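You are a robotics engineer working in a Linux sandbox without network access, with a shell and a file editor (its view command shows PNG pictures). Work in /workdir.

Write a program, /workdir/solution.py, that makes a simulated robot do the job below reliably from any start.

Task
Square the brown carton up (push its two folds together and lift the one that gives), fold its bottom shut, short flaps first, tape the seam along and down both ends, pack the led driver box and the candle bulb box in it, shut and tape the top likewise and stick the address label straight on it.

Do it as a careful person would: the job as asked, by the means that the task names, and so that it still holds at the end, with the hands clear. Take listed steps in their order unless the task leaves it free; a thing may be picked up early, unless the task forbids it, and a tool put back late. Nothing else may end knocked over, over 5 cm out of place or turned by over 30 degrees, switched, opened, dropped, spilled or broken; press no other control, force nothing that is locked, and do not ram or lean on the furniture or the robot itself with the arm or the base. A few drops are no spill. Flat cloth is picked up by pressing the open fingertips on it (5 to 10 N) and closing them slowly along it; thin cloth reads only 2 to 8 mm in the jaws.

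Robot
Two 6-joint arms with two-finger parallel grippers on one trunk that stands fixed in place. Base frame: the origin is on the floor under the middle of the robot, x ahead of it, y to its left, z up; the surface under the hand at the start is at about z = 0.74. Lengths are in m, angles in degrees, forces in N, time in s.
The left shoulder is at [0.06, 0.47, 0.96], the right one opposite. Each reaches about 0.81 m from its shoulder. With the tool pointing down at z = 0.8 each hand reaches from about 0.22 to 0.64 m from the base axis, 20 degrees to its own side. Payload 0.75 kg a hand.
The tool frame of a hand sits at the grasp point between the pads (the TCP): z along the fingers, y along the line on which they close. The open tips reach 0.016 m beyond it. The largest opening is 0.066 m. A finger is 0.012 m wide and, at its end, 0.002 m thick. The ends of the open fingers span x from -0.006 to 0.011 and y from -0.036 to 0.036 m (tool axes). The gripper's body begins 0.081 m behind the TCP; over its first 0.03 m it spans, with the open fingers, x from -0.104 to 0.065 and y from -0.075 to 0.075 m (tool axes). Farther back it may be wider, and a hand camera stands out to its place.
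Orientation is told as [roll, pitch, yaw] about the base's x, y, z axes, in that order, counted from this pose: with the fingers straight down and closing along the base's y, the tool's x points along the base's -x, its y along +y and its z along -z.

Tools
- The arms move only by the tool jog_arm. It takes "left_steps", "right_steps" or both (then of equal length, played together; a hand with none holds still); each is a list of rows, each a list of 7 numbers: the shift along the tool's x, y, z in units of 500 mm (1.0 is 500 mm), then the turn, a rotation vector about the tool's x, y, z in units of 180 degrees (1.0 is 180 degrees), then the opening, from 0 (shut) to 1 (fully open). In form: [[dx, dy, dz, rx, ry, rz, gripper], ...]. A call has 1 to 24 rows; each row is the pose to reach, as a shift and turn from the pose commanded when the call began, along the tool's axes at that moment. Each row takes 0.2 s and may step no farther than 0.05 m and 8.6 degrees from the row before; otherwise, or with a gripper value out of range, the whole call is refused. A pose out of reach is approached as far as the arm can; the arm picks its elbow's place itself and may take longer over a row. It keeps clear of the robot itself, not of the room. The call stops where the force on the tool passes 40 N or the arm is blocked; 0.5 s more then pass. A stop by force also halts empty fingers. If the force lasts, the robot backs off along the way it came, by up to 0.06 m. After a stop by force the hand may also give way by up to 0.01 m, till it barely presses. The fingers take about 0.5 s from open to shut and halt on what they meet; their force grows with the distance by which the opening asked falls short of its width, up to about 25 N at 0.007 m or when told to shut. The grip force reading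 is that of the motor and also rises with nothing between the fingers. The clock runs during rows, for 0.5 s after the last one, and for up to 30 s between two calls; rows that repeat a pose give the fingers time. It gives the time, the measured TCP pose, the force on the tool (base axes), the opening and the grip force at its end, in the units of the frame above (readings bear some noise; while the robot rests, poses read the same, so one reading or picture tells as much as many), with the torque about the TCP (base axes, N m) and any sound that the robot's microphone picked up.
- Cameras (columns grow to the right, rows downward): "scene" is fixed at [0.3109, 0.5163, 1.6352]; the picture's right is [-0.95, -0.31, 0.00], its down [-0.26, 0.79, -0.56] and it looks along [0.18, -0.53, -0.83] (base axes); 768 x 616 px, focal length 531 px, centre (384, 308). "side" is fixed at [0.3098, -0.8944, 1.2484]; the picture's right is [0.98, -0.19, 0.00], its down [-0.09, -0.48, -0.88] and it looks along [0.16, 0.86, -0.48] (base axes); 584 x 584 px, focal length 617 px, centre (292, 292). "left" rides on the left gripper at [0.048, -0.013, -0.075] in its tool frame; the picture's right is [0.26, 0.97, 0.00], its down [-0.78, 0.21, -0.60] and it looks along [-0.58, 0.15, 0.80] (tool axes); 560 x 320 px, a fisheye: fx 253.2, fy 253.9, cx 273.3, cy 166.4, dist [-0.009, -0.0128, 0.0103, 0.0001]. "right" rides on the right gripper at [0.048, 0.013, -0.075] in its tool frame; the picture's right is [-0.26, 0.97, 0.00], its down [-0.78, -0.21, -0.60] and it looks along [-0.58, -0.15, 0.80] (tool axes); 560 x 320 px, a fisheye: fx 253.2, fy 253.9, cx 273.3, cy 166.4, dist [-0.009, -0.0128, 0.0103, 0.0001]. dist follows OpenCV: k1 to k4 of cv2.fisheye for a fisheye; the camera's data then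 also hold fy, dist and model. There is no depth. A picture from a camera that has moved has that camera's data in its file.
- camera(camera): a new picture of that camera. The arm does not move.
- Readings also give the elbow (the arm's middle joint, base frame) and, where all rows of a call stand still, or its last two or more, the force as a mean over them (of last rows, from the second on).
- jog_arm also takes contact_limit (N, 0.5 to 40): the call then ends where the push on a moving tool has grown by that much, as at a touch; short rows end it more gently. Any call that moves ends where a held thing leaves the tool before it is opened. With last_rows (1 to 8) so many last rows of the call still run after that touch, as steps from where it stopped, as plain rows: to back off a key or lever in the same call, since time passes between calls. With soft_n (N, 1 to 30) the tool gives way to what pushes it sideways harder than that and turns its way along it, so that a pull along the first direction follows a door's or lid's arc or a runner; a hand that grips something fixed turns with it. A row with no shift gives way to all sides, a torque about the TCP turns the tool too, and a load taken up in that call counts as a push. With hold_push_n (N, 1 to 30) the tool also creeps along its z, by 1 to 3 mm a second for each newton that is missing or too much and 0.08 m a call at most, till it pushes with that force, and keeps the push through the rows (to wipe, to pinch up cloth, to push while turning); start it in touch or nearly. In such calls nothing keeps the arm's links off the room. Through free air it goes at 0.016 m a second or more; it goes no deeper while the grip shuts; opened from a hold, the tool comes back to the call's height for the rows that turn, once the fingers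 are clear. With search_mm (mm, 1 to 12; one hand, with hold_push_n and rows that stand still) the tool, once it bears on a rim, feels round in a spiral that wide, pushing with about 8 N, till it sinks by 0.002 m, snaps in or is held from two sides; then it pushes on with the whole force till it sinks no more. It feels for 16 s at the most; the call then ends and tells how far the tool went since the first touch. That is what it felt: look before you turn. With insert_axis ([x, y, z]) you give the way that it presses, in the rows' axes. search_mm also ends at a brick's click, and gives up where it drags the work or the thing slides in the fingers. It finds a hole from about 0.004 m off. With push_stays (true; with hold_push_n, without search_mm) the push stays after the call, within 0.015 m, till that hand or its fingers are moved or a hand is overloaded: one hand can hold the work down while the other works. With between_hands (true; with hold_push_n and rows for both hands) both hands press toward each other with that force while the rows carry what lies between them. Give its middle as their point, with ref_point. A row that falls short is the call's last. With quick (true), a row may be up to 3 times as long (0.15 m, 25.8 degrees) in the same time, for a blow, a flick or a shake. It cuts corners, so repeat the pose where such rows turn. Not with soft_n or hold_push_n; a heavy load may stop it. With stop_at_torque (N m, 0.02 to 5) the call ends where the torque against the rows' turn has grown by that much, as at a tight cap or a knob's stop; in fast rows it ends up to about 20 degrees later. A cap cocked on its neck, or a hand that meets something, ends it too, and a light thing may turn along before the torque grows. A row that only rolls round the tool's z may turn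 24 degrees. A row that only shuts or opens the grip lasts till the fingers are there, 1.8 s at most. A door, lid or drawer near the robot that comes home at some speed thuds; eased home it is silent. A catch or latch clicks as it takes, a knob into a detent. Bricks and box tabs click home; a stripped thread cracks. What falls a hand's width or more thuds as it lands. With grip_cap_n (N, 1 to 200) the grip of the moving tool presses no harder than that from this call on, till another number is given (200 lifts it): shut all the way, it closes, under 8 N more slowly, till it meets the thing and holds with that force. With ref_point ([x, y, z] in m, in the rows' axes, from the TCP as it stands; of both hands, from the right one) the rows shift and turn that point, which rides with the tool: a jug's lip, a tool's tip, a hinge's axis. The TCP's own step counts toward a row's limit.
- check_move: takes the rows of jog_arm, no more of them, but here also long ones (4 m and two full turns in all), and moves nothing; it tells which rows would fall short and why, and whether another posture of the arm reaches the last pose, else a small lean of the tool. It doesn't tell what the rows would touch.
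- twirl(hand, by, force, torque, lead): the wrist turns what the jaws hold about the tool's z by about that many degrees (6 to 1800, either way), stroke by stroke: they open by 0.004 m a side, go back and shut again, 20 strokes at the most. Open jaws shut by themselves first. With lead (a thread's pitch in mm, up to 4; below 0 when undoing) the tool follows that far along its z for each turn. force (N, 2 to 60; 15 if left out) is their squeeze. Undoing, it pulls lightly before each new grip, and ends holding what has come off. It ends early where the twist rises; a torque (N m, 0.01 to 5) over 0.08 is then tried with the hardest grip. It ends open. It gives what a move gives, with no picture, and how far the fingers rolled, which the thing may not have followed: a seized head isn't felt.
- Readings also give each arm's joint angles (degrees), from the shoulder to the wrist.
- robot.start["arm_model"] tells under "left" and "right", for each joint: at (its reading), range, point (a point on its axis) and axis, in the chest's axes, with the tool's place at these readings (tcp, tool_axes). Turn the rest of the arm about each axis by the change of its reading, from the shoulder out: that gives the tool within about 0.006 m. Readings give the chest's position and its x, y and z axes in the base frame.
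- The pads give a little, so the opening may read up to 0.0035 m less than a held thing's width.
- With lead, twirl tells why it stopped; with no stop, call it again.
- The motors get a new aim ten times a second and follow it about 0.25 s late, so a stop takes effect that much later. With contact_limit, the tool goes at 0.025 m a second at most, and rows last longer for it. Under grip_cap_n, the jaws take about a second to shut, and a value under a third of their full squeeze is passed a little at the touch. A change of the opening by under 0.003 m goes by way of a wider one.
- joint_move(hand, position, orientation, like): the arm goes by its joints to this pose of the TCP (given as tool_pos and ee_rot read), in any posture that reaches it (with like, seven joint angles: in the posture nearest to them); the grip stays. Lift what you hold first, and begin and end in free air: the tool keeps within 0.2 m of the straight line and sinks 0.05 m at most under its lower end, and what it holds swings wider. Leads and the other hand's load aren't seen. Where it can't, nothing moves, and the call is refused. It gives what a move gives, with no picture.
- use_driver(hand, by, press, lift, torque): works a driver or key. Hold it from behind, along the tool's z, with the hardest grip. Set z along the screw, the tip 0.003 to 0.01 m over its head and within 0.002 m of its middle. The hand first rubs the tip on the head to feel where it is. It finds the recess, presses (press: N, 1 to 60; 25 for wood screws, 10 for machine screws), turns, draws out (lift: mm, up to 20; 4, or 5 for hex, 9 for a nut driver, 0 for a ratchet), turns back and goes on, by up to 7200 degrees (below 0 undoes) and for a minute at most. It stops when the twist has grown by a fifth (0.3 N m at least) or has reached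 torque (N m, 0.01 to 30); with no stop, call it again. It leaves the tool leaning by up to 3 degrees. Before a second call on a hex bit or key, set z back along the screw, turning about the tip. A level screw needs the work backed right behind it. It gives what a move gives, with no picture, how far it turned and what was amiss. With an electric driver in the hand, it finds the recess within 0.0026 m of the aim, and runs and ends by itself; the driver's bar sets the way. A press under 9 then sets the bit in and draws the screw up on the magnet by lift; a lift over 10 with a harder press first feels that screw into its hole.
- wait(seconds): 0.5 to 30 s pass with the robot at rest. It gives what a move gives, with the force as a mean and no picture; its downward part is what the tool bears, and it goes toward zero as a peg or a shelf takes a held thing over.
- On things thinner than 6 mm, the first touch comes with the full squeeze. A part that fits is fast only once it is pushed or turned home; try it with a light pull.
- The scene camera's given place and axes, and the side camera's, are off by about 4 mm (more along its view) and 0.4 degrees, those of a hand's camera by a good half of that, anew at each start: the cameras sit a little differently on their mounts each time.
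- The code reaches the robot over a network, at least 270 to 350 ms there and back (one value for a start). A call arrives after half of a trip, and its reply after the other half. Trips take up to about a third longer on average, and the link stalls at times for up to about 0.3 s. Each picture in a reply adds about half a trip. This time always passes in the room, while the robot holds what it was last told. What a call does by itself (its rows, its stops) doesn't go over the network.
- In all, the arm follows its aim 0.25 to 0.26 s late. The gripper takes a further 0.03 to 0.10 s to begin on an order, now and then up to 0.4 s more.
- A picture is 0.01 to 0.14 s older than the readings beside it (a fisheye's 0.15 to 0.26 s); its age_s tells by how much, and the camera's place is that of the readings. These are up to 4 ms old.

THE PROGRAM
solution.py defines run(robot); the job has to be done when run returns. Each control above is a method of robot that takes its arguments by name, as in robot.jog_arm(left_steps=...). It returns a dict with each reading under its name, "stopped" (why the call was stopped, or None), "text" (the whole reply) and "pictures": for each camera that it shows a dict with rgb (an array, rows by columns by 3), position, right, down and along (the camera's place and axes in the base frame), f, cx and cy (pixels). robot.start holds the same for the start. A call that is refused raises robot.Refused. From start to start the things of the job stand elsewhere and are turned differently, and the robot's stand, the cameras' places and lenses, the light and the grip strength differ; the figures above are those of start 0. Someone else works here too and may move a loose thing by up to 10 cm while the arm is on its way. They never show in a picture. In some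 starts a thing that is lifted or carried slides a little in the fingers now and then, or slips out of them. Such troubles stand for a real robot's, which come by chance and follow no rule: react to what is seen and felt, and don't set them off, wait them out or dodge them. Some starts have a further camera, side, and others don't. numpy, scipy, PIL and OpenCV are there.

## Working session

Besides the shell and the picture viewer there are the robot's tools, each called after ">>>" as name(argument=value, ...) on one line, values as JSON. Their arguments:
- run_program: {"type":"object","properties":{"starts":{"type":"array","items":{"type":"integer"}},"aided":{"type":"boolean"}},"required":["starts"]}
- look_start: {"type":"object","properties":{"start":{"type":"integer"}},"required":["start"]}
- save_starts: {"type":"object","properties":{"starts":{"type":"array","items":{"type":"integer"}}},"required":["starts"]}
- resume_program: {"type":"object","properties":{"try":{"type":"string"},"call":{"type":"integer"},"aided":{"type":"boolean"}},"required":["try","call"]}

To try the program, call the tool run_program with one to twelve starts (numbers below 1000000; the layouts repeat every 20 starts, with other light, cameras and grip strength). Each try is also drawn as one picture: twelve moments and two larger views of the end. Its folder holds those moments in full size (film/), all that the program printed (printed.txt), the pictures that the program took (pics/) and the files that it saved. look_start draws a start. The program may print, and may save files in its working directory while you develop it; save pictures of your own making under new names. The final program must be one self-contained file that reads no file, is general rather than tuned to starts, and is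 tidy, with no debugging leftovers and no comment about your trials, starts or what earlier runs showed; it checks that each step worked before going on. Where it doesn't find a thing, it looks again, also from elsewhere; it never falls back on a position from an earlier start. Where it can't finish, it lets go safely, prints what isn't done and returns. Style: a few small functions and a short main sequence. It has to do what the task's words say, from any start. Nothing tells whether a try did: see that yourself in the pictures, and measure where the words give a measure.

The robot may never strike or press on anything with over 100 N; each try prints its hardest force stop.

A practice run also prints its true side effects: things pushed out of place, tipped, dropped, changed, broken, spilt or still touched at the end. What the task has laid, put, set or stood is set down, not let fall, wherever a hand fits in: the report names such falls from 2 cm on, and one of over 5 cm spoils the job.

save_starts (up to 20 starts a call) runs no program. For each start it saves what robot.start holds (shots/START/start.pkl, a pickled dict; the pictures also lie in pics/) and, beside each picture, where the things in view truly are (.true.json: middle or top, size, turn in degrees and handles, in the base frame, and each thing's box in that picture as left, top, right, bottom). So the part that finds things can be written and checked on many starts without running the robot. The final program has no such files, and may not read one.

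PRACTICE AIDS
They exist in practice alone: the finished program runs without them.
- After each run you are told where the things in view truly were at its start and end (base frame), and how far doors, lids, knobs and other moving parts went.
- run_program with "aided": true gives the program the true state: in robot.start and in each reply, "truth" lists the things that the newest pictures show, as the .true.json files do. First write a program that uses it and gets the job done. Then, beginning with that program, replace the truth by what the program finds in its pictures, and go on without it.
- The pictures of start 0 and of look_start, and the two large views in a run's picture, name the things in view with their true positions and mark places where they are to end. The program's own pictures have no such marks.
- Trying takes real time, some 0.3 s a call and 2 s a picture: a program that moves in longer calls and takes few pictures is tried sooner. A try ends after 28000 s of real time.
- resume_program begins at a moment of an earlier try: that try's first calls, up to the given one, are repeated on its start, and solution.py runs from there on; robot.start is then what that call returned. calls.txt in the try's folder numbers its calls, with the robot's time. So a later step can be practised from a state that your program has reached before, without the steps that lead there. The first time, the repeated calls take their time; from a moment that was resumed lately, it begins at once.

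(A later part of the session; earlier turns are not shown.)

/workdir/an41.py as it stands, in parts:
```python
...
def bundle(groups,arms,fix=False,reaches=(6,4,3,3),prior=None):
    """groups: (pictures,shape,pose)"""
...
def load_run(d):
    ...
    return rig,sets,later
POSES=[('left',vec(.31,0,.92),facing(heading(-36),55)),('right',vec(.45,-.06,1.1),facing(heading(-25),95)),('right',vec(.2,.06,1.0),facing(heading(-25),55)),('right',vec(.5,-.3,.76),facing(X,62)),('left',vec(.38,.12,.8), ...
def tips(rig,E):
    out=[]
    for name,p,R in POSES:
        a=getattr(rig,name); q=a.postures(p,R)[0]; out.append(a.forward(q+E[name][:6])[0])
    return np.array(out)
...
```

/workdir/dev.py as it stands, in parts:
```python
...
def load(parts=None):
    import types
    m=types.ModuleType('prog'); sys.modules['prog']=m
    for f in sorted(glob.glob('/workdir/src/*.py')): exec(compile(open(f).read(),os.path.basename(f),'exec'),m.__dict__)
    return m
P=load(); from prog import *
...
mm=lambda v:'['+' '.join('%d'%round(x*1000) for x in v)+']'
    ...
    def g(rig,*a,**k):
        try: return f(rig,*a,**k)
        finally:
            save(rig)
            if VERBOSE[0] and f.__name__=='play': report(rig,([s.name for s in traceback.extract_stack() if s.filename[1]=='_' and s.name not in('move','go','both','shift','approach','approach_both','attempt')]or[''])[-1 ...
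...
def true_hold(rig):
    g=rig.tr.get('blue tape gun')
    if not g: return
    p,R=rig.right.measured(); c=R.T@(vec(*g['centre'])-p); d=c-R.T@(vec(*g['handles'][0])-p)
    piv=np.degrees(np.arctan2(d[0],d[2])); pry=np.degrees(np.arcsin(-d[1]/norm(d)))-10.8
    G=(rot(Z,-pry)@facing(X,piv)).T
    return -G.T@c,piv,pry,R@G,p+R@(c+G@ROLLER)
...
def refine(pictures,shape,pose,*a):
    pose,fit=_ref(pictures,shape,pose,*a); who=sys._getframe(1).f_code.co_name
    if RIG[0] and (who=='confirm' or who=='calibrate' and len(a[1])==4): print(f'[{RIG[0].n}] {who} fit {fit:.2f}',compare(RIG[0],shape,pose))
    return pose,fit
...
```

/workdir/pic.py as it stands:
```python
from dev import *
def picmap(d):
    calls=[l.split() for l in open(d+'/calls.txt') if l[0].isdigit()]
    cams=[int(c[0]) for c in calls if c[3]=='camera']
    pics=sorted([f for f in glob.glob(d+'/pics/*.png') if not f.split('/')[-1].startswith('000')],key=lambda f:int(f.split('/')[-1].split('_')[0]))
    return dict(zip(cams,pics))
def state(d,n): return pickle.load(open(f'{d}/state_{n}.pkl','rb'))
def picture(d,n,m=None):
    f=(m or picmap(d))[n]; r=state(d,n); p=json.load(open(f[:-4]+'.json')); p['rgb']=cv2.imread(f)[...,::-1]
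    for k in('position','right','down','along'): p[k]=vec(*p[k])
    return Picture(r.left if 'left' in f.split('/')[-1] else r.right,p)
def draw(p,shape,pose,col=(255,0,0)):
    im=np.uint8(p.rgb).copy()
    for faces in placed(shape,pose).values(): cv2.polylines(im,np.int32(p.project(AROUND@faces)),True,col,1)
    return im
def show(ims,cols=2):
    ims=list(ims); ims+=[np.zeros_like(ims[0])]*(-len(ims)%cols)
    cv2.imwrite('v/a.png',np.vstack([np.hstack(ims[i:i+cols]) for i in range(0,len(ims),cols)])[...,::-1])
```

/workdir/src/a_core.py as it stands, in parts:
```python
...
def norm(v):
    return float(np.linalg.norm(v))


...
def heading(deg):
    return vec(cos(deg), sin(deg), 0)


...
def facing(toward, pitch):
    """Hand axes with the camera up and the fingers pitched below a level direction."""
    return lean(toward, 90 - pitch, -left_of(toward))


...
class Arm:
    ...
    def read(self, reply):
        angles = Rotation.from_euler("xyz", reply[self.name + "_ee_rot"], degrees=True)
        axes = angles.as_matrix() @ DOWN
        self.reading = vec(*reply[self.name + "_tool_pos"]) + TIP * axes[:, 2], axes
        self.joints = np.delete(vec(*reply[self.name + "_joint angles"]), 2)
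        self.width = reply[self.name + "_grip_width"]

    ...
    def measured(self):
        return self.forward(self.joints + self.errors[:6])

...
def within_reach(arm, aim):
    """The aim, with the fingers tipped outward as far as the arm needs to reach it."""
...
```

```bash
cd /workdir && python3 - <<'E'
s=open('an41.py').read()
s=s.replace("('right',vec(.45,-.06,1.1),facing(heading(-25),95)),('right',vec(.2,.06,1.0),facing(heading(-25),55))","('right',vec(.443,-.04,1.05),facing(heading(-25),108)),('right',vec(.17,.06,0.96),facing(heading(-25),64))")
s=s.replace("a=getattr(rig,name); q=","a=getattr(rig,name); R=within_reach(a,Aim(p,R)).axes; q=")
open('an41.py','w').write(s)
E
time python3 an41.py 088_start
```

```text
runs/088_start22 ref fit 0.94 rms 0.77
  used [0 0 0] [0 0 0] [0 -1 -1] [-1 -1 0] [0 0 0] [0 -1 0]
  both [-1 0 0] [-1 0 0] [0 0 0] [-1 0 0] [0 0 0] [-1 0 0] 0.96 0.61 [[-1, -1, 0], [-1, 0, 1]]
  +inv [-1 0 0] [-1 0 0] [0 0 0] [-1 0 0] [0 0 0] [-1 0 0] 0.95 0.65 [[-1, -1, 0], [-1, 0, 1], [-2, 0, -1]]
runs/088_start24 ref fit 0.93 rms 0.88
  used [3 5 -2] [0 3 1] [-2 3 0] [2 3 0] [0 2 0] [2 2 0]
  both [2 3 0] [1 1 1] [0 2 0] [2 1 0] [1 2 1] [2 0 0] 0.95 0.73 [[1, 1, -1], [1, 4, 0]]
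  +inv [2 2 0] [1 1 1] [0 1 0] [2 1 0] [0 1 0] [2 1 0] 0.94 0.78 [[1, 1, -1], [1, 4, 0], [-1, 3, 0]]
runs/088_start25 ref fit 0.92 rms 0.81
  used [-2 1 -2] [-1 2 -1] [-2 1 -1] [-1 3 -1] [-2 1 -1] [-1 1 -1]
  both [-4 0 -1] [-2 2 -2] [-2 1 -2] [-2 2 -1] [-4 -1 -1] [-2 1 -2] 0.96 0.64 [[-5, -1, 0], [-5, 0, 0]]
  +inv [-4 -1 -1] [-2 2 -2] [-2 0 -2] [-2 1 -1] [-4 -1 -1] [-2 1 -1] 0.95 0.67 [[-5, -1, 0], [-5, 0, 0], [-5, 1, -1]]
runs/088_start26 ref fit 0.94 rms 0.81
  used [-1 0 -1] [0 0 -1] [0 0 -1] [0 0 -1] [-1 0 -1] [0 0 -1]
  both [-2 0 -1] [-1 1 -1] [-2 0 -1] [-1 1 -1] [-2 0 -1] [-1 1 -1] 0.94 0.64 [[-2, -1, 0], [-3, 1, 0]]
  +inv [-2 0 -1] [-1 1 -1] [-2 0 -1] [-1 1 -1] [-2 0 -1] [-2 1 -1] 0.94 0.71 [[-3, -1, 0], [-3, 1, 0], [-4, -1, 0]]
runs/088_start28 ref fit 0.93 rms 0.81
  used [2 0 2] [1 -2 1] [2 -1 2] [1 -2 1] [2 1 1] [1 -1 1]
  both [3 1 1] [2 -2 2] [3 -1 2] [1 -2 2] [3 1 1] [2 -1 1] 0.98 0.53 [[4, 0, 1], [5, 0, 1]]
  +inv [3 1 1] [2 -2 2] [3 -1 2] [1 -2 2] [3 1 1] [2 -1 1] 0.95 0.64 [[4, 0, 1], [5, 0, 1], [1, -2, -1]]
runs/088_start29 ref fit 0.93 rms 0.80
  used [0 -1 1] [0 -2 0] [1 -1 0] [0 -2 0] [1 0 0] [0 -1 0]
  both [0 0 1] [1 -1 0] [1 -1 0] [0 -2 0] [1 0 1] [0 -1 0] 0.94 0.69 [[1, -2, 0], [1, -2, 0]]
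  +inv [0 0 1] [1 -1 0] [1 -1 0] [0 -1 0] [1 0 1] [0 -1 0] 0.94 0.75 [[1, -2, 0], [1, -2, 0], [-2, -4, -1]]
runs/088_start30 ref fit 0.94 rms 0.82
  used [-1 0 -1] [-1 0 -1] [0 -1 -1] [-1 0 -1] [1 1 -1] [-2 0 -1]
  both [-2 0 -1] [-2 1 0] [-2 0 0] [-2 2 0] [-1 0 -1] [-3 1 0] 0.95 0.58 [[-3, 0, 1], [-3, 0, 1]]
  +inv [-2 0 -1] [-2 1 -1] [-2 0 0] [-2 2 0] [-1 0 -1] [-3 1 0] 0.95 0.66 [[-3, 0, 1], [-3, 0, 1], [-1, -2, 0]]
runs/088_start31 ref fit 0.95 rms 0.77
  used [2 2 -1] [0 0 2] [0 1 1] [0 1 1] [1 2 0] [1 -1 0]
  both [1 1 -1] [0 0 1] [0 0 1] [0 0 1] [1 1 0] [1 -1 0] 0.98 0.54 [[0, 2, 0], [1, 1, 0]]
  +inv [1 1 -1] [0 0 1] [0 0 1] [0 0 1] [1 1 0] [1 -1 1] 0.97 0.62 [[0, 2, 0], [1, 1, 0], [-1, 2, -1]]
runs/088_start32 ref fit 0.93 rms 0.88
  used [-3 -1 0] [-1 -1 -1] [0 -1 0] [-2 -1 -1] [-2 0 -1] [-2 0 0]
  both [-2 0 -1] [-2 1 0] [-2 0 0] [-2 2 0] [-3 0 -1] [-2 1 0] 0.95 0.65 [[-4, 1, 0], [-4, 1, 0]]
  +inv [-2 0 -1] [-2 1 0] [-2 0 0] [-2 1 0] [-3 0 -1] [-2 1 0] 0.95 0.69 [[-4, 1, 0], [-4, 1, 0], [-6, -1, -2]]
runs/088_start33 ref fit 0.94 rms 0.82
  used [0 0 -1] [1 0 0] [1 0 0] [0 0 0] [-1 0 -1] [1 -1 0]
  both [-1 0 0] [0 0 0] [0 0 0] [-1 0 0] [-1 0 0] [0 0 0] 0.96 0.66 [[-1, 0, 0], [-1, 0, -1]]
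  +inv [-1 0 0] [0 0 0] [0 0 0] [-1 0 0] [-1 0 0] [0 0 0] 0.95 0.72 [[-1, 0, 0], [-1, 0, -1], [-3, 0, -1]]
runs/088_start34 ref fit 0.94 rms 0.84
  used [-1 0 0] [-1 1 -1] [-1 0 -1] [-1 1 -1] [-1 1 -1] [-1 0 -1]
  both [-2 1 -1] [-3 3 -1] [-4 1 -1] [-1 3 -1] [-3 0 -1] [-3 2 -1] 0.97 0.50 [[-6, 2, 1], [-3, 2, 1]]
  +inv [-2 1 -1] [-3 3 -1] [-4 1 -1] [-1 3 -1] [-3 0 -1] [-3 2 -1] 0.96 0.58 [[-7, 2, 1], [-3, 2, 1], [-4, 1, 0]]
runs/088_start38 ref fit 0.94 rms 0.77
  used [0 0 0] [1 -1 0] [1 0 0] [0 -1 0] [0 0 0] [1 -1 0]
  both [-1 0 0] [-2 0 1] [-1 0 1] [-1 0 1] [-2 0 0] [-1 0 1] 0.95 0.60 [[-2, 1, 0], [-2, 0, 0]]
  +inv [-1 0 0] [-2 0 1] [-1 -1 1] [-1 0 1] [-2 0 0] [-1 0 1] 0.95 0.67 [[-2, 1, 0], [-2, 0, 0], [-4, 0, 0]]
real	0m47.982s
user	0m51.217s
sys	0m0.781s
```

```bash
cd /workdir && cat > an42.py <<'E'
from an41 import *
for d in sorted(glob.glob(f'runs/{sys.argv[1]}*')):
    rig,sets,later=load_run(d); arms=rig.arms; E=lambda:{a.name:a.errors.copy() for a in arms}
    used=E()
    def ev(tag):
        o=[]
        for pics,shape,pose in later[:4]:
            p,f=P.refine(pics,shape,pose); o.append('%.2f %s'%(f,(p-pose)[:3].round().astype(int).tolist()))
        print(d[-2:],tag,*o)
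    ev('used')
    ps,f,r=bundle(sets,arms,False,(10,6,4,3,3)); ev('both')
    ps,f,r=bundle(sets+later[:1],arms,False,(10,6,4,3,3)); ev('+inv')
E
python3 an42.py 088_start
```

```text
22 used 0.92 [-2, 0, -1] 0.92 [-1, 1, 1] 0.92 [-1, 1, 0] 0.92 [-1, 0, 0]
22 both 0.93 [-2, -1, -1] 0.90 [-1, 0, 1] 0.94 [-2, 1, 0] 0.92 [-1, -1, 0]
22 +inv 0.89 [-2, 0, -1] 0.90 [-1, 0, 0] 0.94 [-1, 1, 0] 0.92 [-1, 0, 0]
24 used 0.79 [-1, 8, 2] 0.67 [-2, 7, -5] 0.69 [0, 8, -5] 0.70 [-1, 8, -5]
24 both 0.87 [0, 4, 0] 0.87 [0, 4, -3] 0.88 [1, 5, -3] 0.86 [1, 4, -3]
24 +inv 0.87 [-1, 3, 0] 0.92 [0, 3, -2] 0.95 [0, 4, -2] 0.92 [1, 4, -2]
25 used 0.84 [-1, 4, 1] 0.90 [-1, 2, -2] 0.86 [0, 3, -2] 0.82 [0, 3, -2]
25 both 0.88 [-4, 2, 0] 0.91 [-4, 0, -2] 0.88 [-2, 1, -3] 0.84 [-2, 1, -3]
25 +inv 0.90 [-5, 1, -1] 0.95 [-4, 0, -2] 0.94 [-3, 1, -2] 0.92 [-3, 1, -2]
26 used 0.93 [-1, -1, -1] 0.93 [0, 0, -1] 0.93 [0, 0, -1] 0.96 [0, -1, -1]
26 both 0.90 [-3, 0, 0] 0.95 [-3, 1, -1] 0.94 [-2, 1, -1] 0.94 [-2, 0, -1]
26 +inv 0.88 [-4, -1, 0] 0.96 [-3, 0, -1] 0.97 [-3, 0, -1] 0.95 [-3, 0, -1]
28 used 0.88 [0, -3, -1] 0.90 [1, -2, 0] 0.94 [1, 0, 1] 0.92 [1, 0, 1]
28 both 0.87 [2, -3, -1] 0.90 [3, -1, 1] 0.95 [3, 1, 1] 0.92 [4, 0, 1]
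28 +inv 0.86 [1, -2, -2] 0.92 [3, -1, 1] 0.96 [3, 1, 1] 0.92 [4, 1, 1]
29 used 0.90 [-1, -5, -1] 0.92 [0, -3, 1] 0.95 [-1, -3, 0] 0.91 [0, -3, 0]
29 both 0.93 [0, -4, 0] 0.94 [0, -2, 1] 0.98 [-1, -1, 0] 0.93 [0, -2, 0]
29 +inv 0.95 [-1, -4, -1] 0.94 [0, -2, 0] 0.97 [-1, -1, 0] 0.94 [0, -2, 0]
30 used 0.88 [1, -4, -1] 0.88 [0, -4, 1] 0.83 [0, -6, 1] 0.84 [0, -5, 2]
30 both 0.91 [-2, -2, -1] 0.90 [-2, -1, 1] 0.95 [-2, -2, 1] 0.93 [-2, -1, 1]
30 +inv 0.93 [-1, -2, 0] 0.90 [-2, -1, 1] 0.94 [-2, -2, 1] 0.95 [-2, 0, 1]
31 used 0.88 [0, 3, 0] 0.91 [1, 3, -1] 0.93 [1, 4, -2] 0.91 [1, 4, -2]
31 both 0.90 [-1, 2, -1] 0.94 [0, 3, -1] 0.94 [1, 3, -2] 0.91 [1, 3, -2]
31 +inv 0.92 [-1, 2, -1] 0.96 [0, 2, -1] 0.96 [1, 3, -1] 0.93 [1, 2, -1]
32 used 0.89 [-2, -5, -2] 0.82 [-1, -4, 2] 0.83 [-1, -5, 0] 0.83 [-1, -6, 1]
32 both 0.89 [-6, -1, -2] 0.93 [-3, 1, -1] 0.95 [-2, 1, -1] 0.92 [-3, 1, -1]
32 +inv 0.92 [-6, -1, -2] 0.92 [-3, 1, -1] 0.95 [-2, 1, -1] 0.92 [-2, 1, -1]
33 used 0.87 [-2, 2, 0] 0.94 [0, 3, -1] 0.94 [1, 3, -1] 0.92 [1, 3, 0]
33 both 0.86 [-3, 0, -1] 0.93 [-1, 1, -1] 0.94 [-1, 1, -1] 0.94 [-1, 0, -1]
33 +inv 0.90 [-3, 0, -1] 0.93 [-1, 1, -1] 0.94 [-1, 1, -1] 0.92 [-1, 0, -1]
34 used 0.94 [-1, -1, -1] 0.94 [0, 0, 1] 0.92 [0, -1, 0] 0.88 [1, -1, 0]
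34 both 0.96 [-4, 1, 0] 0.95 [-3, 2, 0] 0.98 [-3, 1, -1] 0.98 [-2, 2, -1]
34 +inv 0.95 [-4, 1, 0] 0.95 [-3, 2, 0] 0.98 [-3, 1, 0] 0.97 [-2, 2, -1]
38 used 0.91 [0, 1, 1] 0.95 [0, 1, 0] 0.95 [0, 2, 0] 0.96 [0, 1, 0]
38 both 0.93 [-3, 0, 0] 0.95 [-3, 0, 0] 0.96 [-3, 1, 0] 0.96 [-2, 0, 0]
38 +inv 0.93 [-4, 0, 0] 0.95 [-3, 0, 0] 0.95 [-3, 1, 0] 0.96 [-2, 0, 0]
```

```bash
cd /workdir && awk '/== 15/{p=1} p' runs/088_start34/log.txt | cut -c1-170 | head -30; cat > t.py <<'E'
from pic import *
d='runs/088_start34'; m=picmap(d)
ns=[n for n in m if n>497][:24]; print(ns)
for n in (500,502,503,504,506,510,520,530):
    try: r=state(d,n); print(n,r.truth['blue tape gun'],mm(r.right.measured()[0]))
    except Exception as e: print(n,e)
show([cv2.imread(m[n])[...,::-1] for n in ns if 'right' in m[n]][:8])
E
python3 t.py; tail -12 runs/088_start34/printed.txt; ls runs/088_start34 | grep -v state_
```

```text
[474] == 15 tape the top  t=1242
[479] see carton fit 0.96 true [346, 24, -16, -3, 94, 89, 53, 48] err [1, -2, 0] ang [2, 95, 95, 47, 53]
[488] see tape g fit 0.94 true [694, -300, -5] err [-3, 0, 0]
[491] confirm fit 0.86 true [694, -300, -5] err [-2, 2, 0]
[497] hold [-45 -17 -15] 38 R[518 -345 1025] e[-1 1 -3] w22.0 c[329 -47 792] y164 t90 bb90 bt90 fb90 ft90 lb90 lt90 lw87 rt93 piv18 pry-0.2 al91 roller[636 -390 882] tip[
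[500] hold [-49 -17 15] 40 R[437 14 1058] e[0 2 -4] w21.6 c[329 -47 792] y164 t90 bb90 bt90 fb90 ft90 lb90 lt90 rb90 rt93 piv39 pry-0.3 al69 roller[477 8 870] tip[-49 -19
  >> 502 heard: rip
  STOPPED 504 jog_arm stopped in row 3 (right hand): the held thing left the tool; the commanded pose is now the measured one
  >> 504 heard: snap
tape the top: stopped in row 3 (right hand): the held thing left the tool; the commanded pose is now the measured one
tape the top: the tape gun is not back in its place
  anchor 520 left
  anchor 521 right
[523] see carton fit 0.95 true [347, 20, -16, -3, 93, 89, 53, 53] err [1, -1, 0] ang [2, 95, 95, 51, 52]
[532] see tape g fit 0.24 true [466, -12, -23] err [227, 107, 76]
[534] see tape g fit 0.25 true [466, -12, -23] err [260, 54, -16]
[536] see tape g fit 0.00 true [466, -12, -23] err [443, -150, 84]
[538] see tape g fit 0.00 true [466, -12, -23] err [247, -38, 25]
[540] see tape g fit 0.00 true [466, -12, -23] err [499, -266, 89]
[542] see tape g fit 0.26 true [466, -12, -23] err [214, 113, 77]
tape the top: the tape gun is not to be seen as it should be
tape the top: the tape gun is not back in its place
[559] see carton fit 0.96 true [347, 18, -16, -3, 93, 89, 53, 53] err [1, -1, 0] ang [2, 95, 95, 51, 52]
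[568] see tape g fit 0.23 true [466, -12, -23] err [227, 106, 76]
[570] see tape g fit 0.25 true [466, -12, -23] err [261, 56, -15]
[572] see tape g fit 0.00 true [466, -12, -23] err [426, -160, 85]
[574] see tape g fit 0.00 true [466, -12, -23] err [248, -37, 25]
[576] see tape g fit 0.00 true [466, -12, -23] err [498, -268, 88]
[578] see tape g fit 0.28 true [466, -12, -23] err [208, 114, 77]
tape the top: the tape gun is not to be seen as it should be
[500, 522, 523, 532, 534, 536, 538, 540, 542, 558, 559, 568, 570, 572, 574, 576, 578, 594, 595, 604, 606, 608, 610, 612]
500 {'name': 'blue tape gun', 'centre': [0.474, 0.013, 1.019], 'size': [0.307, 0.125, 0.058], 'yaw': -20.0, 'tilt': 89, 'foot_top_z': [0.853, 1.185], 'handles': [[0.426, 0.03, 1.1]]} [437 14 1058]
502 {'name': 'blue tape gun', 'centre': [0.464, -0.013, 0.949], 'size': [0.307, 0.125, 0.058], 'yaw': -24.0, 'tilt': 87, 'foot_top_z': [0.782, 1.115], 'handles': [[0.423, 0.001, 1.033]]} [431 -16 992]
503 {'name': 'blue tape gun', 'centre': [0.466, -0.012, 0.955], 'size': [0.307, 0.125, 0.058], 'yaw': -23.0, 'tilt': 87, 'foot_top_z': [0.789, 1.122], 'handles': [[0.426, 0.001, 1.04]]} [433 -17 998]
504 {'name': 'blue tape gun', 'centre': [0.466, -0.012, 0.955], 'size': [0.307, 0.125, 0.058], 'yaw': -23.0, 'tilt': 87, 'foot_top_z': [0.789, 1.122], 'handles': [[0.426, 0.001, 1.04]]} [421 -5 1018]
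506 {'name': 'blue tape gun', 'centre': [0.466, -0.012, 0.955], 'size': [0.307, 0.125, 0.058], 'yaw': -23.0, 'tilt': 87, 'foot_top_z': [0.789, 1.122], 'handles': [[0.426, 0.001, 1.04]]} [422 -6 1017]
510 {'name': 'blue tape gun', 'centre': [0.466, -0.012, 0.955], 'size': [0.307, 0.125, 0.058], 'yaw': -23.0, 'tilt': 87, 'foot_top_z': [0.789, 1.122], 'handles': [[0.426, 0.001, 1.04]]} [412 -32 1073]
520 {'name': 'blue tape gun', 'centre': [0.466, -0.012, 0.955], 'size': [0.307, 0.125, 0.058], 'yaw': -23.0, 'tilt': 87, 'foot_top_z': [0.789, 1.122], 'handles': [[0.426, 0.001, 1.04]]} [294 -171 1102]
530 {'name': 'blue tape gun', 'centre': [0.466, -0.012, 0.955], 'size': [0.307, 0.125, 0.058], 'yaw': -23.0, 'tilt': 87, 'foot_top_z': [0.789, 1.122], 'handles': [[0.426, 0.001, 1.04]]} [366 -59 950]
calls.txt
film
film.png
log.txt
pics
printed.txt
solution.py
```

View /workdir/v/a.png

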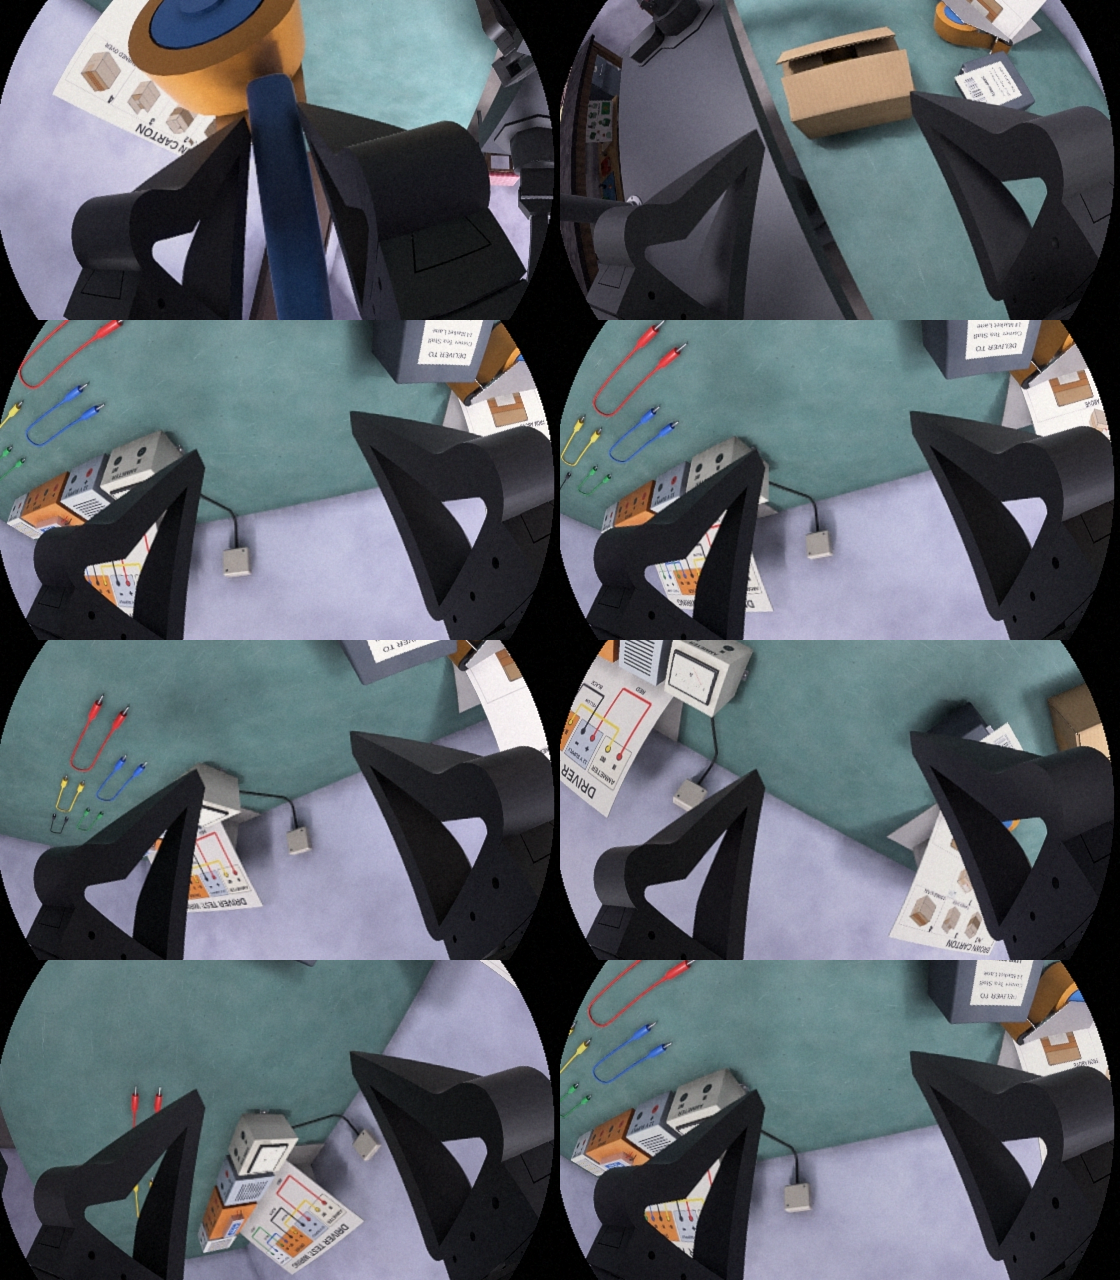

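```bash
cd /workdir && cat > t.py <<'E'
from pic import *
import re
d='runs/088_start34'
for n in list(range(284,298))+list(range(492,505)):
    try:
        r=state(d,n); t=true_hold(r); g=r.tr.get('blue tape gun')
        print(n,mm(r.right.measured()[0]),'w%.1f'%(r.right.width*1e3),'g%.0f'%r.last['right_gripper_force'], t and (mm(t[0]),round(t[1]),round(t[2],1)), g and (g['tilt'],g['foot_top_z']))
    except Exception as e: print(n,type(e))
E
python3 t.py; grep -h "hold \[" runs/088_start*/log.txt runs/087_start*/log.txt | sed 's/R\[.*piv/piv/; s/roller\[[^]]*\]//' | awk '{print $0}' | sed 's/\[/ /g; s/\]/ /g' | awk '{print $6, $7, $8, $(NF-2), $NF, $3,$5}' | sort -k5,5n | (head -5; echo; tail -22)
```

```text
284 [563 -293 946] w65.9 g0 None None
285 [625 -316 909] w52.9 g0 ('[-66 -25 140]', 62, np.float64(-0.2)) (0, [0.74, 0.798])
286 [644 -311 841] w52.9 g0 ('[-46 -19 72]', 62, np.float64(0.2)) (0, [0.74, 0.798])
287 [644 -311 841] w52.9 g0 ('[-46 -19 72]', 62, np.float64(0.2)) (0, [0.74, 0.798])
288 [645 -309 751] w52.9 g0 ('[-46 -16 -18]', 62, np.float64(-0.9)) (0, [0.74, 0.798])
289 [647 -309 751] w22.0 g14 ('[-44 -16 -18]', 61, np.float64(-0.7)) (0, [0.74, 0.798])
290 <class 'FileNotFoundError'>
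291 [516 -342 1024] w22.0 g14 ('[-41 -16 -18]', 39, np.float64(-0.6)) (23, [0.936, 1.112])
292 [515 -342 1024] w22.0 g24 ('[-41 -16 -18]', 38, np.float64(-0.1)) (24, [0.935, 1.112])
293 [515 -342 1024] w22.0 g24 ('[-41 -16 -18]', 38, np.float64(-0.1)) (24, [0.935, 1.112])
294 [439 -50 1166] w22.0 g24 ('[-41 -18 -18]', 39, np.float64(-0.4)) (90, [0.969, 1.3])
295 [442 -49 1120] w22.0 g24 ('[-41 -19 -18]', 39, np.float64(0.1)) (90, [0.923, 1.254])
296 [442 -49 1120] w22.0 g24 ('[-41 -19 -18]', 39, np.float64(0.1)) (90, [0.923, 1.255])
297 [464 -59 1056] w22.0 g24 ('[-41 -18 -18]', 39, np.float64(0.2)) (90, [0.856, 1.185])
492 [647 -310 750] w52.9 g0 ('[-46 -15 -19]', 62, np.float64(-0.5)) (0, [0.74, 0.798])
493 [649 -311 751] w22.0 g14 ('[-43 -16 -18]', 61, np.float64(-1.0)) (0, [0.74, 0.798])
494 <class 'FileNotFoundError'>
495 [518 -345 1023] w22.0 g14 ('[-47 -15 15]', 18, np.float64(-0.2)) (45, [0.849, 1.111])
496 [518 -345 1025] w22.0 g24 ('[-47 -15 15]', 18, np.float64(-0.2)) (44, [0.85, 1.111])
497 [518 -345 1025] w22.0 g24 ('[-47 -15 15]', 18, np.float64(-0.2)) (44, [0.85, 1.111])
498 [435 15 1104] w22.0 g24 ('[-46 -18 15]', 18, np.float64(-0.1)) (107, [0.908, 1.242])
499 [437 14 1058] w21.6 g23 ('[-48 -18 13]', 39, np.float64(-0.9)) (89, [0.853, 1.185])
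500 [437 14 1058] w21.6 g23 ('[-49 -19 11]', 39, np.float64(-0.3)) (89, [0.853, 1.185])
501 [450 -24 999] w21.6 g24 ('[-50 -18 13]', 41, np.float64(-1.3)) (89, [0.79, 1.118])
502 [431 -16 992] w22.7 g24 ('[-49 -17 13]', 41, np.float64(6.7)) (87, [0.782, 1.115])
503 [433 -17 998] w23.0 g24 ('[-50 -17 14]', 41, np.float64(8.5)) (87, [0.789, 1.122])
504 [421 -5 1018] w0.0 g19 None None
40 piv40 pry1.7 -46 -23 -45 -21
42 piv42 pry3.3 -43 -23 -42 -21
40 piv39 pry-0.6 -42 -22 -42 -20
40 piv40 pry0.2 -42 -22 -42 -20
40 piv41 pry3.0 -43 -22 -43 -18
```

```bash
cd /workdir && grep -l "left the tool" runs/*/log.txt | while read f; do echo "$f: $(grep -B3 -m2 'STOPPED.*left the tool' $f | cut -c1-90 | tr '\n' '|' | cut -c1-330)"; done | tail -22
```

```text
runs/054_start10/log.txt: [105] tape_seam/take_gun L[302 10 916] e[-5 3 -4] R[583 -488 800] e[-1 0 0] c[312 -81 861]|[106] tape_seam/take_gun L[302 9 916] e[-5 2 -3] R[611 -491 760] e[2 -1 3]|[107] tape_seam/take_gun L[302 9 917] e[-5 2 -2] R[611 -491 761] e[2 -2 4] w21.8|  STOPPED 108 jog_arm stopped in row 12 (right hand): the held thing left the tool;
runs/079_start10/log.txt: [227] see carton fit 0.66 true [369, 54, -96] err [-4, -3, 2]|[227] calibrate fit 0.81 true [369, 54, -96] err [-1, -1, 0]|[241] see carton fit 0.87 true [377, 117, -96, 22] err [-2, 1, -1] ang [24]|  STOPPED 246 jog_arm stopped in row 5 (right hand): the held thing left the tool; the com|
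runs/085_start15/log.txt: [43] see candle fit 0.87 true [383, -100, 92] err [2, 1, -1]|[45] see led dr fit 0.94 true [325, -247, -173] err [1, 0, 0]|[50] confirm fit 0.89 true [325, -247, -173] err [2, 0, -1]|  STOPPED 53 jog_arm stopped in row 4 (right hand): the held thing left the tool; the comm|
runs/087_start15/log.txt: [207] see carton fit 0.85 true [361, -23, -27, -3, 106, 106, 46, 47] err [2, 4, -2] ang [-|[216] see tape g fit 0.94 true [699, -337, 6] err [-4, -3, 0]|[219] confirm fit 0.82 true [699, -337, 6] err [-3, -4, 0]|  STOPPED 222 jog_arm stopped in row 12 (right hand): the held thing left the tool; the co|
runs/088_start34/log.txt: [42] see led dr fit 0.99 true [426, 82, -173] err [-2, 2, 0]|[44] see candle fit 1.00 true [400, -139, -80] err [-1, 1, 0]|[49] confirm fit 0.94 true [426, 82, -173] err [-2, 3, 0]|  STOPPED 52 jog_arm stopped in row 5 (right hand): the held thing left the tool; the comm|--|[497] hold [-45 -17 -15] 38 R[518 -345 1025] e[-1 1 -3]
```

```bash
cd /workdir && cat > an43.py <<'E'
from pic import *
import re
for d in sorted(glob.glob('runs/08[78]_start*')):
    m=picmap(d); o=[]
    for n in map(int,re.findall(r'\[(\d+)\] hold ',open(d+'/log.txt').read())):
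        r=state(d,n); p=picture(d,n,m); arm=p.arm; hold=r.hold; t=true_hold(r)
        shape=GUN._replace(parts=lambda *a:GUN.parts(),angles=(0,0),spread=(4,3),place=partial(in_hand,arm))
        fits=[P.refine([p],shape,vec(*1000*hold.tip[::2]+(0,dz),hold.pivot+more,0,0),(),(24,16,10,6,4)) for dz,more in ((0,-9),(0,0),(0,9),(18,0),(18,-15))]
        k=int(np.argmax([f[1] for f in fits])); pose,fit=fits[k]
        e=pose[:3]-vec(*1000*t[0][::2],t[1])
        o.append('%.2f%s'%(fit,'' if fit>0.6 and np.abs(e).max()<4.5 and k<3 else f'#{k}{e.round().astype(int).tolist()}z{t[0][2]*1000:.0f}'))
    print(d[5:8],d[14:],*o)
E
time python3 an43.py
```

```text
087 1 0.81 0.62 0.57#2[-1, 0, 1]z-10 0.82 0.60 0.54#1[-1, -2, 0]z-11
087 12
087 15 0.82 0.66#3[1, -1, 0]z-16 0.66 0.83#3[2, 3, 1]z-19 0.74 0.54#2[1, 2, 0]z-18
087 18 0.84 0.60#3[2, 0, 0]z-20 0.45#2[-1, 3, 3]z-21 0.82 0.69#3[2, 0, 1]z-21 0.47#2[-1, 2, 3]z-22 0.81 0.63 0.45#1[-1, 2, 3]z-22
087 3 0.80 0.82 0.53#0[-2, 2, 0]z-17 0.78 0.76#3[-3, 2, 2]z-17 0.52#1[-1, 1, 0]z-17
087 7 0.73 0.80 0.75 0.72 0.68 0.71
088 22 0.77 0.59#1[1, -2, 0]z-15 0.45#3[1, -3, -1]z-14 0.82 0.56#3[0, -2, -1]z-15 0.43#3[2, -3, -1]z-15
088 24 0.72#3[-1, 0, 1]z-14 0.69#3[0, 2, 0]z-16 0.48#1[0, 4, -1]z-16 0.72 0.73 0.49#2[1, 3, -1]z-18 0.66 0.65 0.55#2[1, 3, 0]z-23 0.67 0.63 0.47#0[0, 4, -1]z-22
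088 25 0.71#0[5, 3, 0]z-18 0.80#3[2, -2, 0]z-13 0.60#1[2, 0, 0]z-14 0.74#0[5, 3, 0]z-18 0.69 0.64 0.66 0.66 0.64
088 26 0.79#3[2, 0, 0]z-18 0.78 0.69 0.78#3[3, 0, 0]z-18 0.81 0.73
088 28 0.84 0.60#3[-3, 3, 1]z-17 0.46#0[-2, 1, 1]z-15 0.86 0.76 0.48#3[-2, 1, 1]z-18
088 29 0.68 0.68#3[1, 3, 0]z-19 0.59#0[-1, 1, 0]z-18 0.68#3[-1, 0, -1]z-16 0.68 0.63
088 30 0.83#1[-1, 5, -1]z-18 0.69 0.46#3[-2, -1, 1]z-10 0.86#0[0, 5, -1]z-17 0.70 0.43#3[-3, 0, 1]z-10
088 31 0.85 0.78 0.62 0.80 0.83 0.56#1[-2, 5, 1]z-21
088 32 0.81 0.71 0.57#2[0, 0, 1]z-16 0.79#3[0, 1, 0]z-18 0.74 0.48#3[0, -1, 1]z-17
088 33 0.81 0.72 0.58#1[1, 2, 0]z-20 0.83 0.73 0.56#0[1, 2, 0]z-18
088 34 0.80#3[1, 0, 1]z-18 0.66#3[3, -1, 0]z-18 0.59#1[2, 0, 0]z-17 0.81#4[1, 0, 1]z15 0.70
088 38 0.76 0.79 0.66 0.73#3[2, -1, 0]z-19 0.80 0.69
real	0m22.107s
user	0m21.971s
sys	0m0.224s
```

```bash
cd /workdir && cat > an44.py <<'E'
from pic import *
import re
for d in sorted(glob.glob('runs/08[5678]_start*')):
    ns=sorted(int(f.split('_')[-1][:-4]) for f in glob.glob(d+'/state_*.pkl')); o=[]; cur=[]
    for n in ns:
        try: r=state(d,n)
        except Exception: continue
        a=r.right
        if a.load[1]==1.5:
            p,R=a.measured()
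            bs=[r.tr[k] for k in('led driver box','candle bulb box') if k in r.tr]
            bs=[b for b in bs if norm(vec(*b['centre'])-p)<0.06]
            if bs:
                b=bs[0]; c=R.T@(vec(*b['centre'])-p); cur.append((n,c,b.get('tilt'),b['foot_top_z'],np.degrees(np.arcsin(abs(R[2,0])))))
        elif cur:
            k=max(cur,key=lambda e:norm(e[1])); o.append(f"{k[0]}{mm(k[1])}t{k[2]}"); cur=[]
    print(d[5:8],d[14:],*o)
E
time python3 an44.py
```

```text
085 0 58[-1 0 5]t2 305[-1 -1 -3]t0 325[-4 -2 -3]t15
085 15 75[-5 -2 5]t5 95[-5 -3 -4]t1
085 3 51[-3 1 -2]t0 90[0 2 -3]t1 356[-3 0 0]t14 374[-4 0 -2]t16
085 7 53[-2 0 -3]t1 73[2 0 -2]t0 397[0 0 -5]t0 416[2 1 -4]t0
086 7
087 1 55[2 -1 -3]t0 73[1 0 -1]t0 369[-2 -2 1]t4 389[2 -1 0]t13
087 12 52[-3 1 -5]t0 70[1 2 -4]t0
087 15 76[-5 -3 -5]t0 352[-7 1 -1]t0 372[-7 -3 -1]t0
087 18 51[2 1 -3]t1 84[2 1 -4]t1
087 3 52[-2 1 -2]t0 71[0 2 1]t1 313[-4 1 -4]t1 333[-4 -1 -3]t13
087 7 54[0 0 -3]t0 73[1 1 -4]t0 362[2 0 -5]t0 381[3 0 -4]t1
088 22 58[-3 1 -4]t0 327[-4 1 -2]t1 352[-3 0 -3]t1
088 24 55[-3 -3 -1]t0 73[-2 -4 -3]t1
088 25 54[-5 -5 -1]t0 73[-3 -4 3]t1 357[-5 -6 -1]t0 382[-6 -5 1]t0
088 26 53[-1 -1 3]t6 75[-2 -2 -4]t0 351[-2 -2 -1]t0 404[-3 -3 -1]t0
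088 28 55[4 6 -4]t0 320[1 6 -3]t0 345[5 7 -3]t1
088 29 54[1 3 -6]t0 74[3 3 -2]t0 423[2 4 -2]t0 476[5 3 -3]t0
088 30 53[-9 0 -2]t1 90[-6 0 -3]t1 363[-8 -1 -3]t0 388[-8 -1 -3]t0
088 31 54[-3 0 -4]t0 73[-3 0 -2]t0 335[-4 1 -4]t13 359[-5 1 -3]t18
088 32 52[-1 1 -5]t0 72[2 1 -4]t0 452[1 2 -4]t0 477[3 2 -3]t0
088 33 52[-2 -1 -2]t0 74[-2 0 0]t0 339[2 0 -2]t1 364[1 0 -3]t16
088 34 52[-16 23 50]t0 78[2 4 -1]t6 98[0 -1 -5]t1 389[0 0 -4]t0 416[0 0 5]t14
088 38 54[-1 -1 -6]t0 71[3 0 -1]t1 350[-1 2 -3]t1 375[0 3 -4]t16
real	0m3.588s
user	0m1.372s
sys	0m0.152s
```

```bash
cd /workdir && cat sh.py; awk '/== 5 /{p=1} /== 6 /{p=0} p' runs/088_start29/log.txt | cut -c1-130; python3 sh.py 088_start29 203 213 lr; echo; awk '/== 5 /{p=1} /== 6 /{p=0} p' runs/088_start32/log.txt | cut -c1-130 | head -9; python3 sh.py 088_start32 223 233 lr; grep -h -B1 "gap" runs/088_start*/log.txt | grep -A1 "ang \[[0-9]*\]" | grep -v "^--" | paste - - | cut -c1-130
```

```text
from dev import *
def show(run,ns,hs):
    d=glob.glob(f'runs/{run}*')[0]; C={int(l.split()[0]):l.split()[3] for l in open(d+'/calls.txt') if l[0].isdigit()}; last={}
    for n in ns:
        f=f'{d}/state_{n}.pkl'
        if not os.path.exists(f) or C.get(n)=='camera': continue
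        r=pickle.load(open(f,'rb')); s=str(n)
        for h in hs:
            a=r.left if h=='l' else r.right; p,R=a.measured()
            t=f" {h}{mm(p)} e{mm(p-a.aim().tip)} L{a.stretch(p,R)*1e3:.0f} F{mm(vec(*r.last[a.name+'_ft_force'])/1e3)} w{a.width*1e3:.0f}"+(f' q{mm(a.joints/1e3)}' if len(hs)==1 else '')
            if last.get(h)!=t[:14]: s+=t
            last[h]=t[:14]
        try:
            T=r.truth; c=t_carton(r,INVERTED if T['brown carton']['centre'][2]>0.83 else UPRIGHT); t=f" c{mm(c.centre[:2])}{yaw_of(c.u):.0f} {mm(c.shorts/1e3)}{mm(c.longs/1e3)}"
            if last.get('c')!=t: s+=t
            last['c']=t
        except Exception: pass
        print(s)
if __name__=='__main__': show(sys.argv[1],range(int(sys.argv[2]),int(sys.argv[3])+1),sys.argv[4] if len(sys.argv)>4 else 'lr')
[167] == 5 square it up and stand it bottom up  t=466
[170] see carton fit 0.69 true [381, 116, -92, 2] err [-2, -1, 1] ang [4]
[173] see carton fit 0.77 true [381, 116, -92, 2] err [0, -2, -1] ang [4]
[176] see carton fit 0.98 true [378, 45, -92] err [1, -3, 0]
[190] see carton fit 0.84 true [381, 116, -92, 32] err [5, -9, -1] ang [34]
[205] see carton fit 0.86 true [381, 116, -92, 81] err [12, -17, -1] ang [81]
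    gap -22
square it up and stand it bottom up: the carton is not between the hands
[217] see carton fit 0.43 true [346, 118, -93, -22, 0, 0, 1, 0] err [35, -21, -89] ang [0, 10, 11, 9, 7]
[220] see carton fit 0.58 true [346, 118, -93, -22, 0, 0, 1, 0] err [32, -6, -89] ang [-2, 2, 19, 36, -11]
[225] see carton fit 0.34 true [346, 118, -93, -22, 0, 0, 1, 0] err [5, 25, -4] ang [-1, 1, 0, -3, 9]
[230] see carton fit 0.47 true [346, 118, -93, -22, 0, 0, 1, 0] err [34, -21, 89] ang [1, 9, 3, 27, -3]
[235] see carton fit 0.58 true [346, 118, -93, -22, 0, 0, 1, 0] err [31, 48, -89] ang [0, -2, 17, 1, 6]
[240] see carton fit 0.45 true [346, 118, -93, -22, 0, 0, 1, 0] err [34, -19, -89] ang [0, 9, 10, 7, 4]
square it up and stand it bottom up: the carton is not to be seen as it should be
[249] see carton fit 0.81 true [396, 141, -93, 68] err [2, -2, 0] ang [68]
[264] see carton fit 0.81 true [396, 141, -93, 88] err [0, -5, -2] ang [88]
    gap 11
[274] see carton fit 0.91 true [361, 19, -93, 3, 0, 0, 0, 1] err [-1, -5, -1] ang [4, 1, 5, 4, 1]
[277] see carton fit 0.88 true [361, 19, -93, 3, 0, 0, 0, 1] err [-1, -2, 2] ang [5, 1, 1, 2, 0]
203 l[310 292 1074] e[-1 0 -1] L323 F[5 -2 2] w66 r[311 -79 1071] e[0 -1 -4] L402 F[5 6 2] w66 c[441 90]-93 [0 0][0 0]
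206 l[399 223 934] e[0 0 1] L367 F[-5 2 1] w50 r[387 -46 935] e[2 0 2] L414 F[-5 -3 1] w50
207 l[398 223 812] e[-1 -1 -1] L356 F[-5 2 4] w50 r[387 -47 814] e[1 -1 1] L403 F[-4 -3 3] w50
208 l[394 180 814] e[-4 -13 5] L364 F[-4 3 3] w50 r[377 -4 823] e[-10 11 6] L427 F[-5 -6 2] w50 c[434 75]-95 [0 0][0 0]
209 l[401 190 812] e[3 -2 2] L364 F[-4 4 3] w53 c[446 85]-93 [0 0][0 0]
210 l[399 227 841] e[0 1 -1] L353 F[5 -1 -5] w53 r[376 -2 824] e[-11 13 7] L427 F[-4 -4 2] w50 c[444 113]-93 [0 0][0 0]
211 l[401 227 1059] e[2 2 -1] L417 F[1 0 -3] w53 r[376 -2 823] e[-11 13 6] L427 F[-3 -4 3] w50
212 l[401 227 1060] e[2 2 0] L418 F[2 0 -4] w53 r[388 -11 820] e[1 4 4] L428 F[-3 -2 3] w53
213 r[387 -48 849] e[1 0 -1] L404 F[6 7 -4] w53

[172] == 5 square it up and stand it bottom up  t=487
[175] see carton fit 0.65 true [422, 117, -94, 2] err [-4, -2, 1] ang [3]
[178] see carton fit 0.63 true [422, 117, -94, 2] err [-4, -1, 1] ang [4]
[183] see carton fit 0.87 true [422, 117, -94, 2] err [-1, -4, 0] ang [4]
[188] see carton fit 0.66 true [418, 48, -94] err [-5, -4, 0]
[202] see carton fit 0.76 true [428, 115, -95, 31] err [2, -4, -1] ang [32]
[217] see carton fit 0.60 true [431, 108, -97, 82] err [-1, -3, -2] ang [83]
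[220] see carton fit 0.62 true [431, 108, -97, 82] err [-3, 2, 2] ang [78]
[225] see carton fit 0.98 true [431, 108, -97, 82] err [1, -5, 1] ang [81]
223 l[222 301 1097] e[1 -1 -2] L270 F[2 0 5] w66 r[221 -86 1049] e[0 -2 -2] L326 F[0 1 3] w66 c[478 93]-97 [0 0][0 0]
228 l[446 228 934] e[0 2 1] L422 F[-8 0 0] w50 r[418 -42 934] e[1 -1 1] L434 F[-6 -4 1] w50
229 l[446 228 813] e[0 1 0] L411 F[-7 0 4] w50 r[418 -43 815] e[1 -1 2] L421 F[-2 -2 2] w50
230 l[436 181 815] e[-6 -15 6] L415 F[-7 4 4] w50 r[409 2 824] e[-11 13 8] L447 F[-7 -7 2] w50 c[469 76]-99 [0 0][0 0]
231 l[446 195 813] e[3 -1 4] L416 F[-4 1 3] w53 r[410 3 824] e[-10 13 7] L447 F[-6 -6 2] w50 c[482 88]-96 [0 0][0 0]
232 l[445 230 842] e[-1 1 1] L409 F[6 -1 -6] w53 r[408 4 824] e[-12 14 7] L447 F[-5 -4 2] w50 c[484 117]-96 [0 0][0 0]
233 l[446 229 1060] e[0 0 0] L465 F[0 0 -5] w53
[170] see carton fit 0.90 true [395, 118, -96, 82] err [0, 0, 0] ang [82]	    gap 12
[209] see carton fit 0.99 true [395, 135, -94, 81] err [0, 9, 0] ang [81]	    gap 10
[200] see carton fit 0.89 true [391, 123, -94, 81] err [-2, 2, 0] ang [81]	    gap 15
[195] see carton fit 0.91 true [399, 112, -94, 81] err [-2, 0, 0] ang [81]	    gap 13
[154] see carton fit 0.91 true [389, 107, -95, 81] err [2, -3, -1] ang [82]	    gap 9
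[205] see carton fit 0.86 true [381, 116, -92, 81] err [12, -17, -1] ang [81]	    gap -22
[264] see carton fit 0.81 true [396, 141, -93, 88] err [0, -5, -2] ang [88]	    gap 11
[204] see carton fit 0.83 true [397, 109, -97, 81] err [0, -3, 1] ang [82]	    gap 15
[175] see carton fit 0.89 true [395, 119, -95, 81] err [0, 2, 0] ang [81]	    gap 11
[225] see carton fit 0.98 true [431, 108, -97, 82] err [1, -5, 1] ang [81]	    gap -26
[294] see carton fit 0.84 true [440, 152, -98, 88] err [3, -3, 0] ang [89]	    gap 15
[182] see carton fit 0.88 true [393, 125, -93, 81] err [-1, 1, -1] ang [81]	    gap 11
[233] see carton fit 0.91 true [389, 115, -93, 81] err [8, -5, -1] ang [81]	    gap 11
[181] see carton fit 0.92 true [388, 114, -95, 81] err [-1, 1, 0] ang [81]	    gap 8
```

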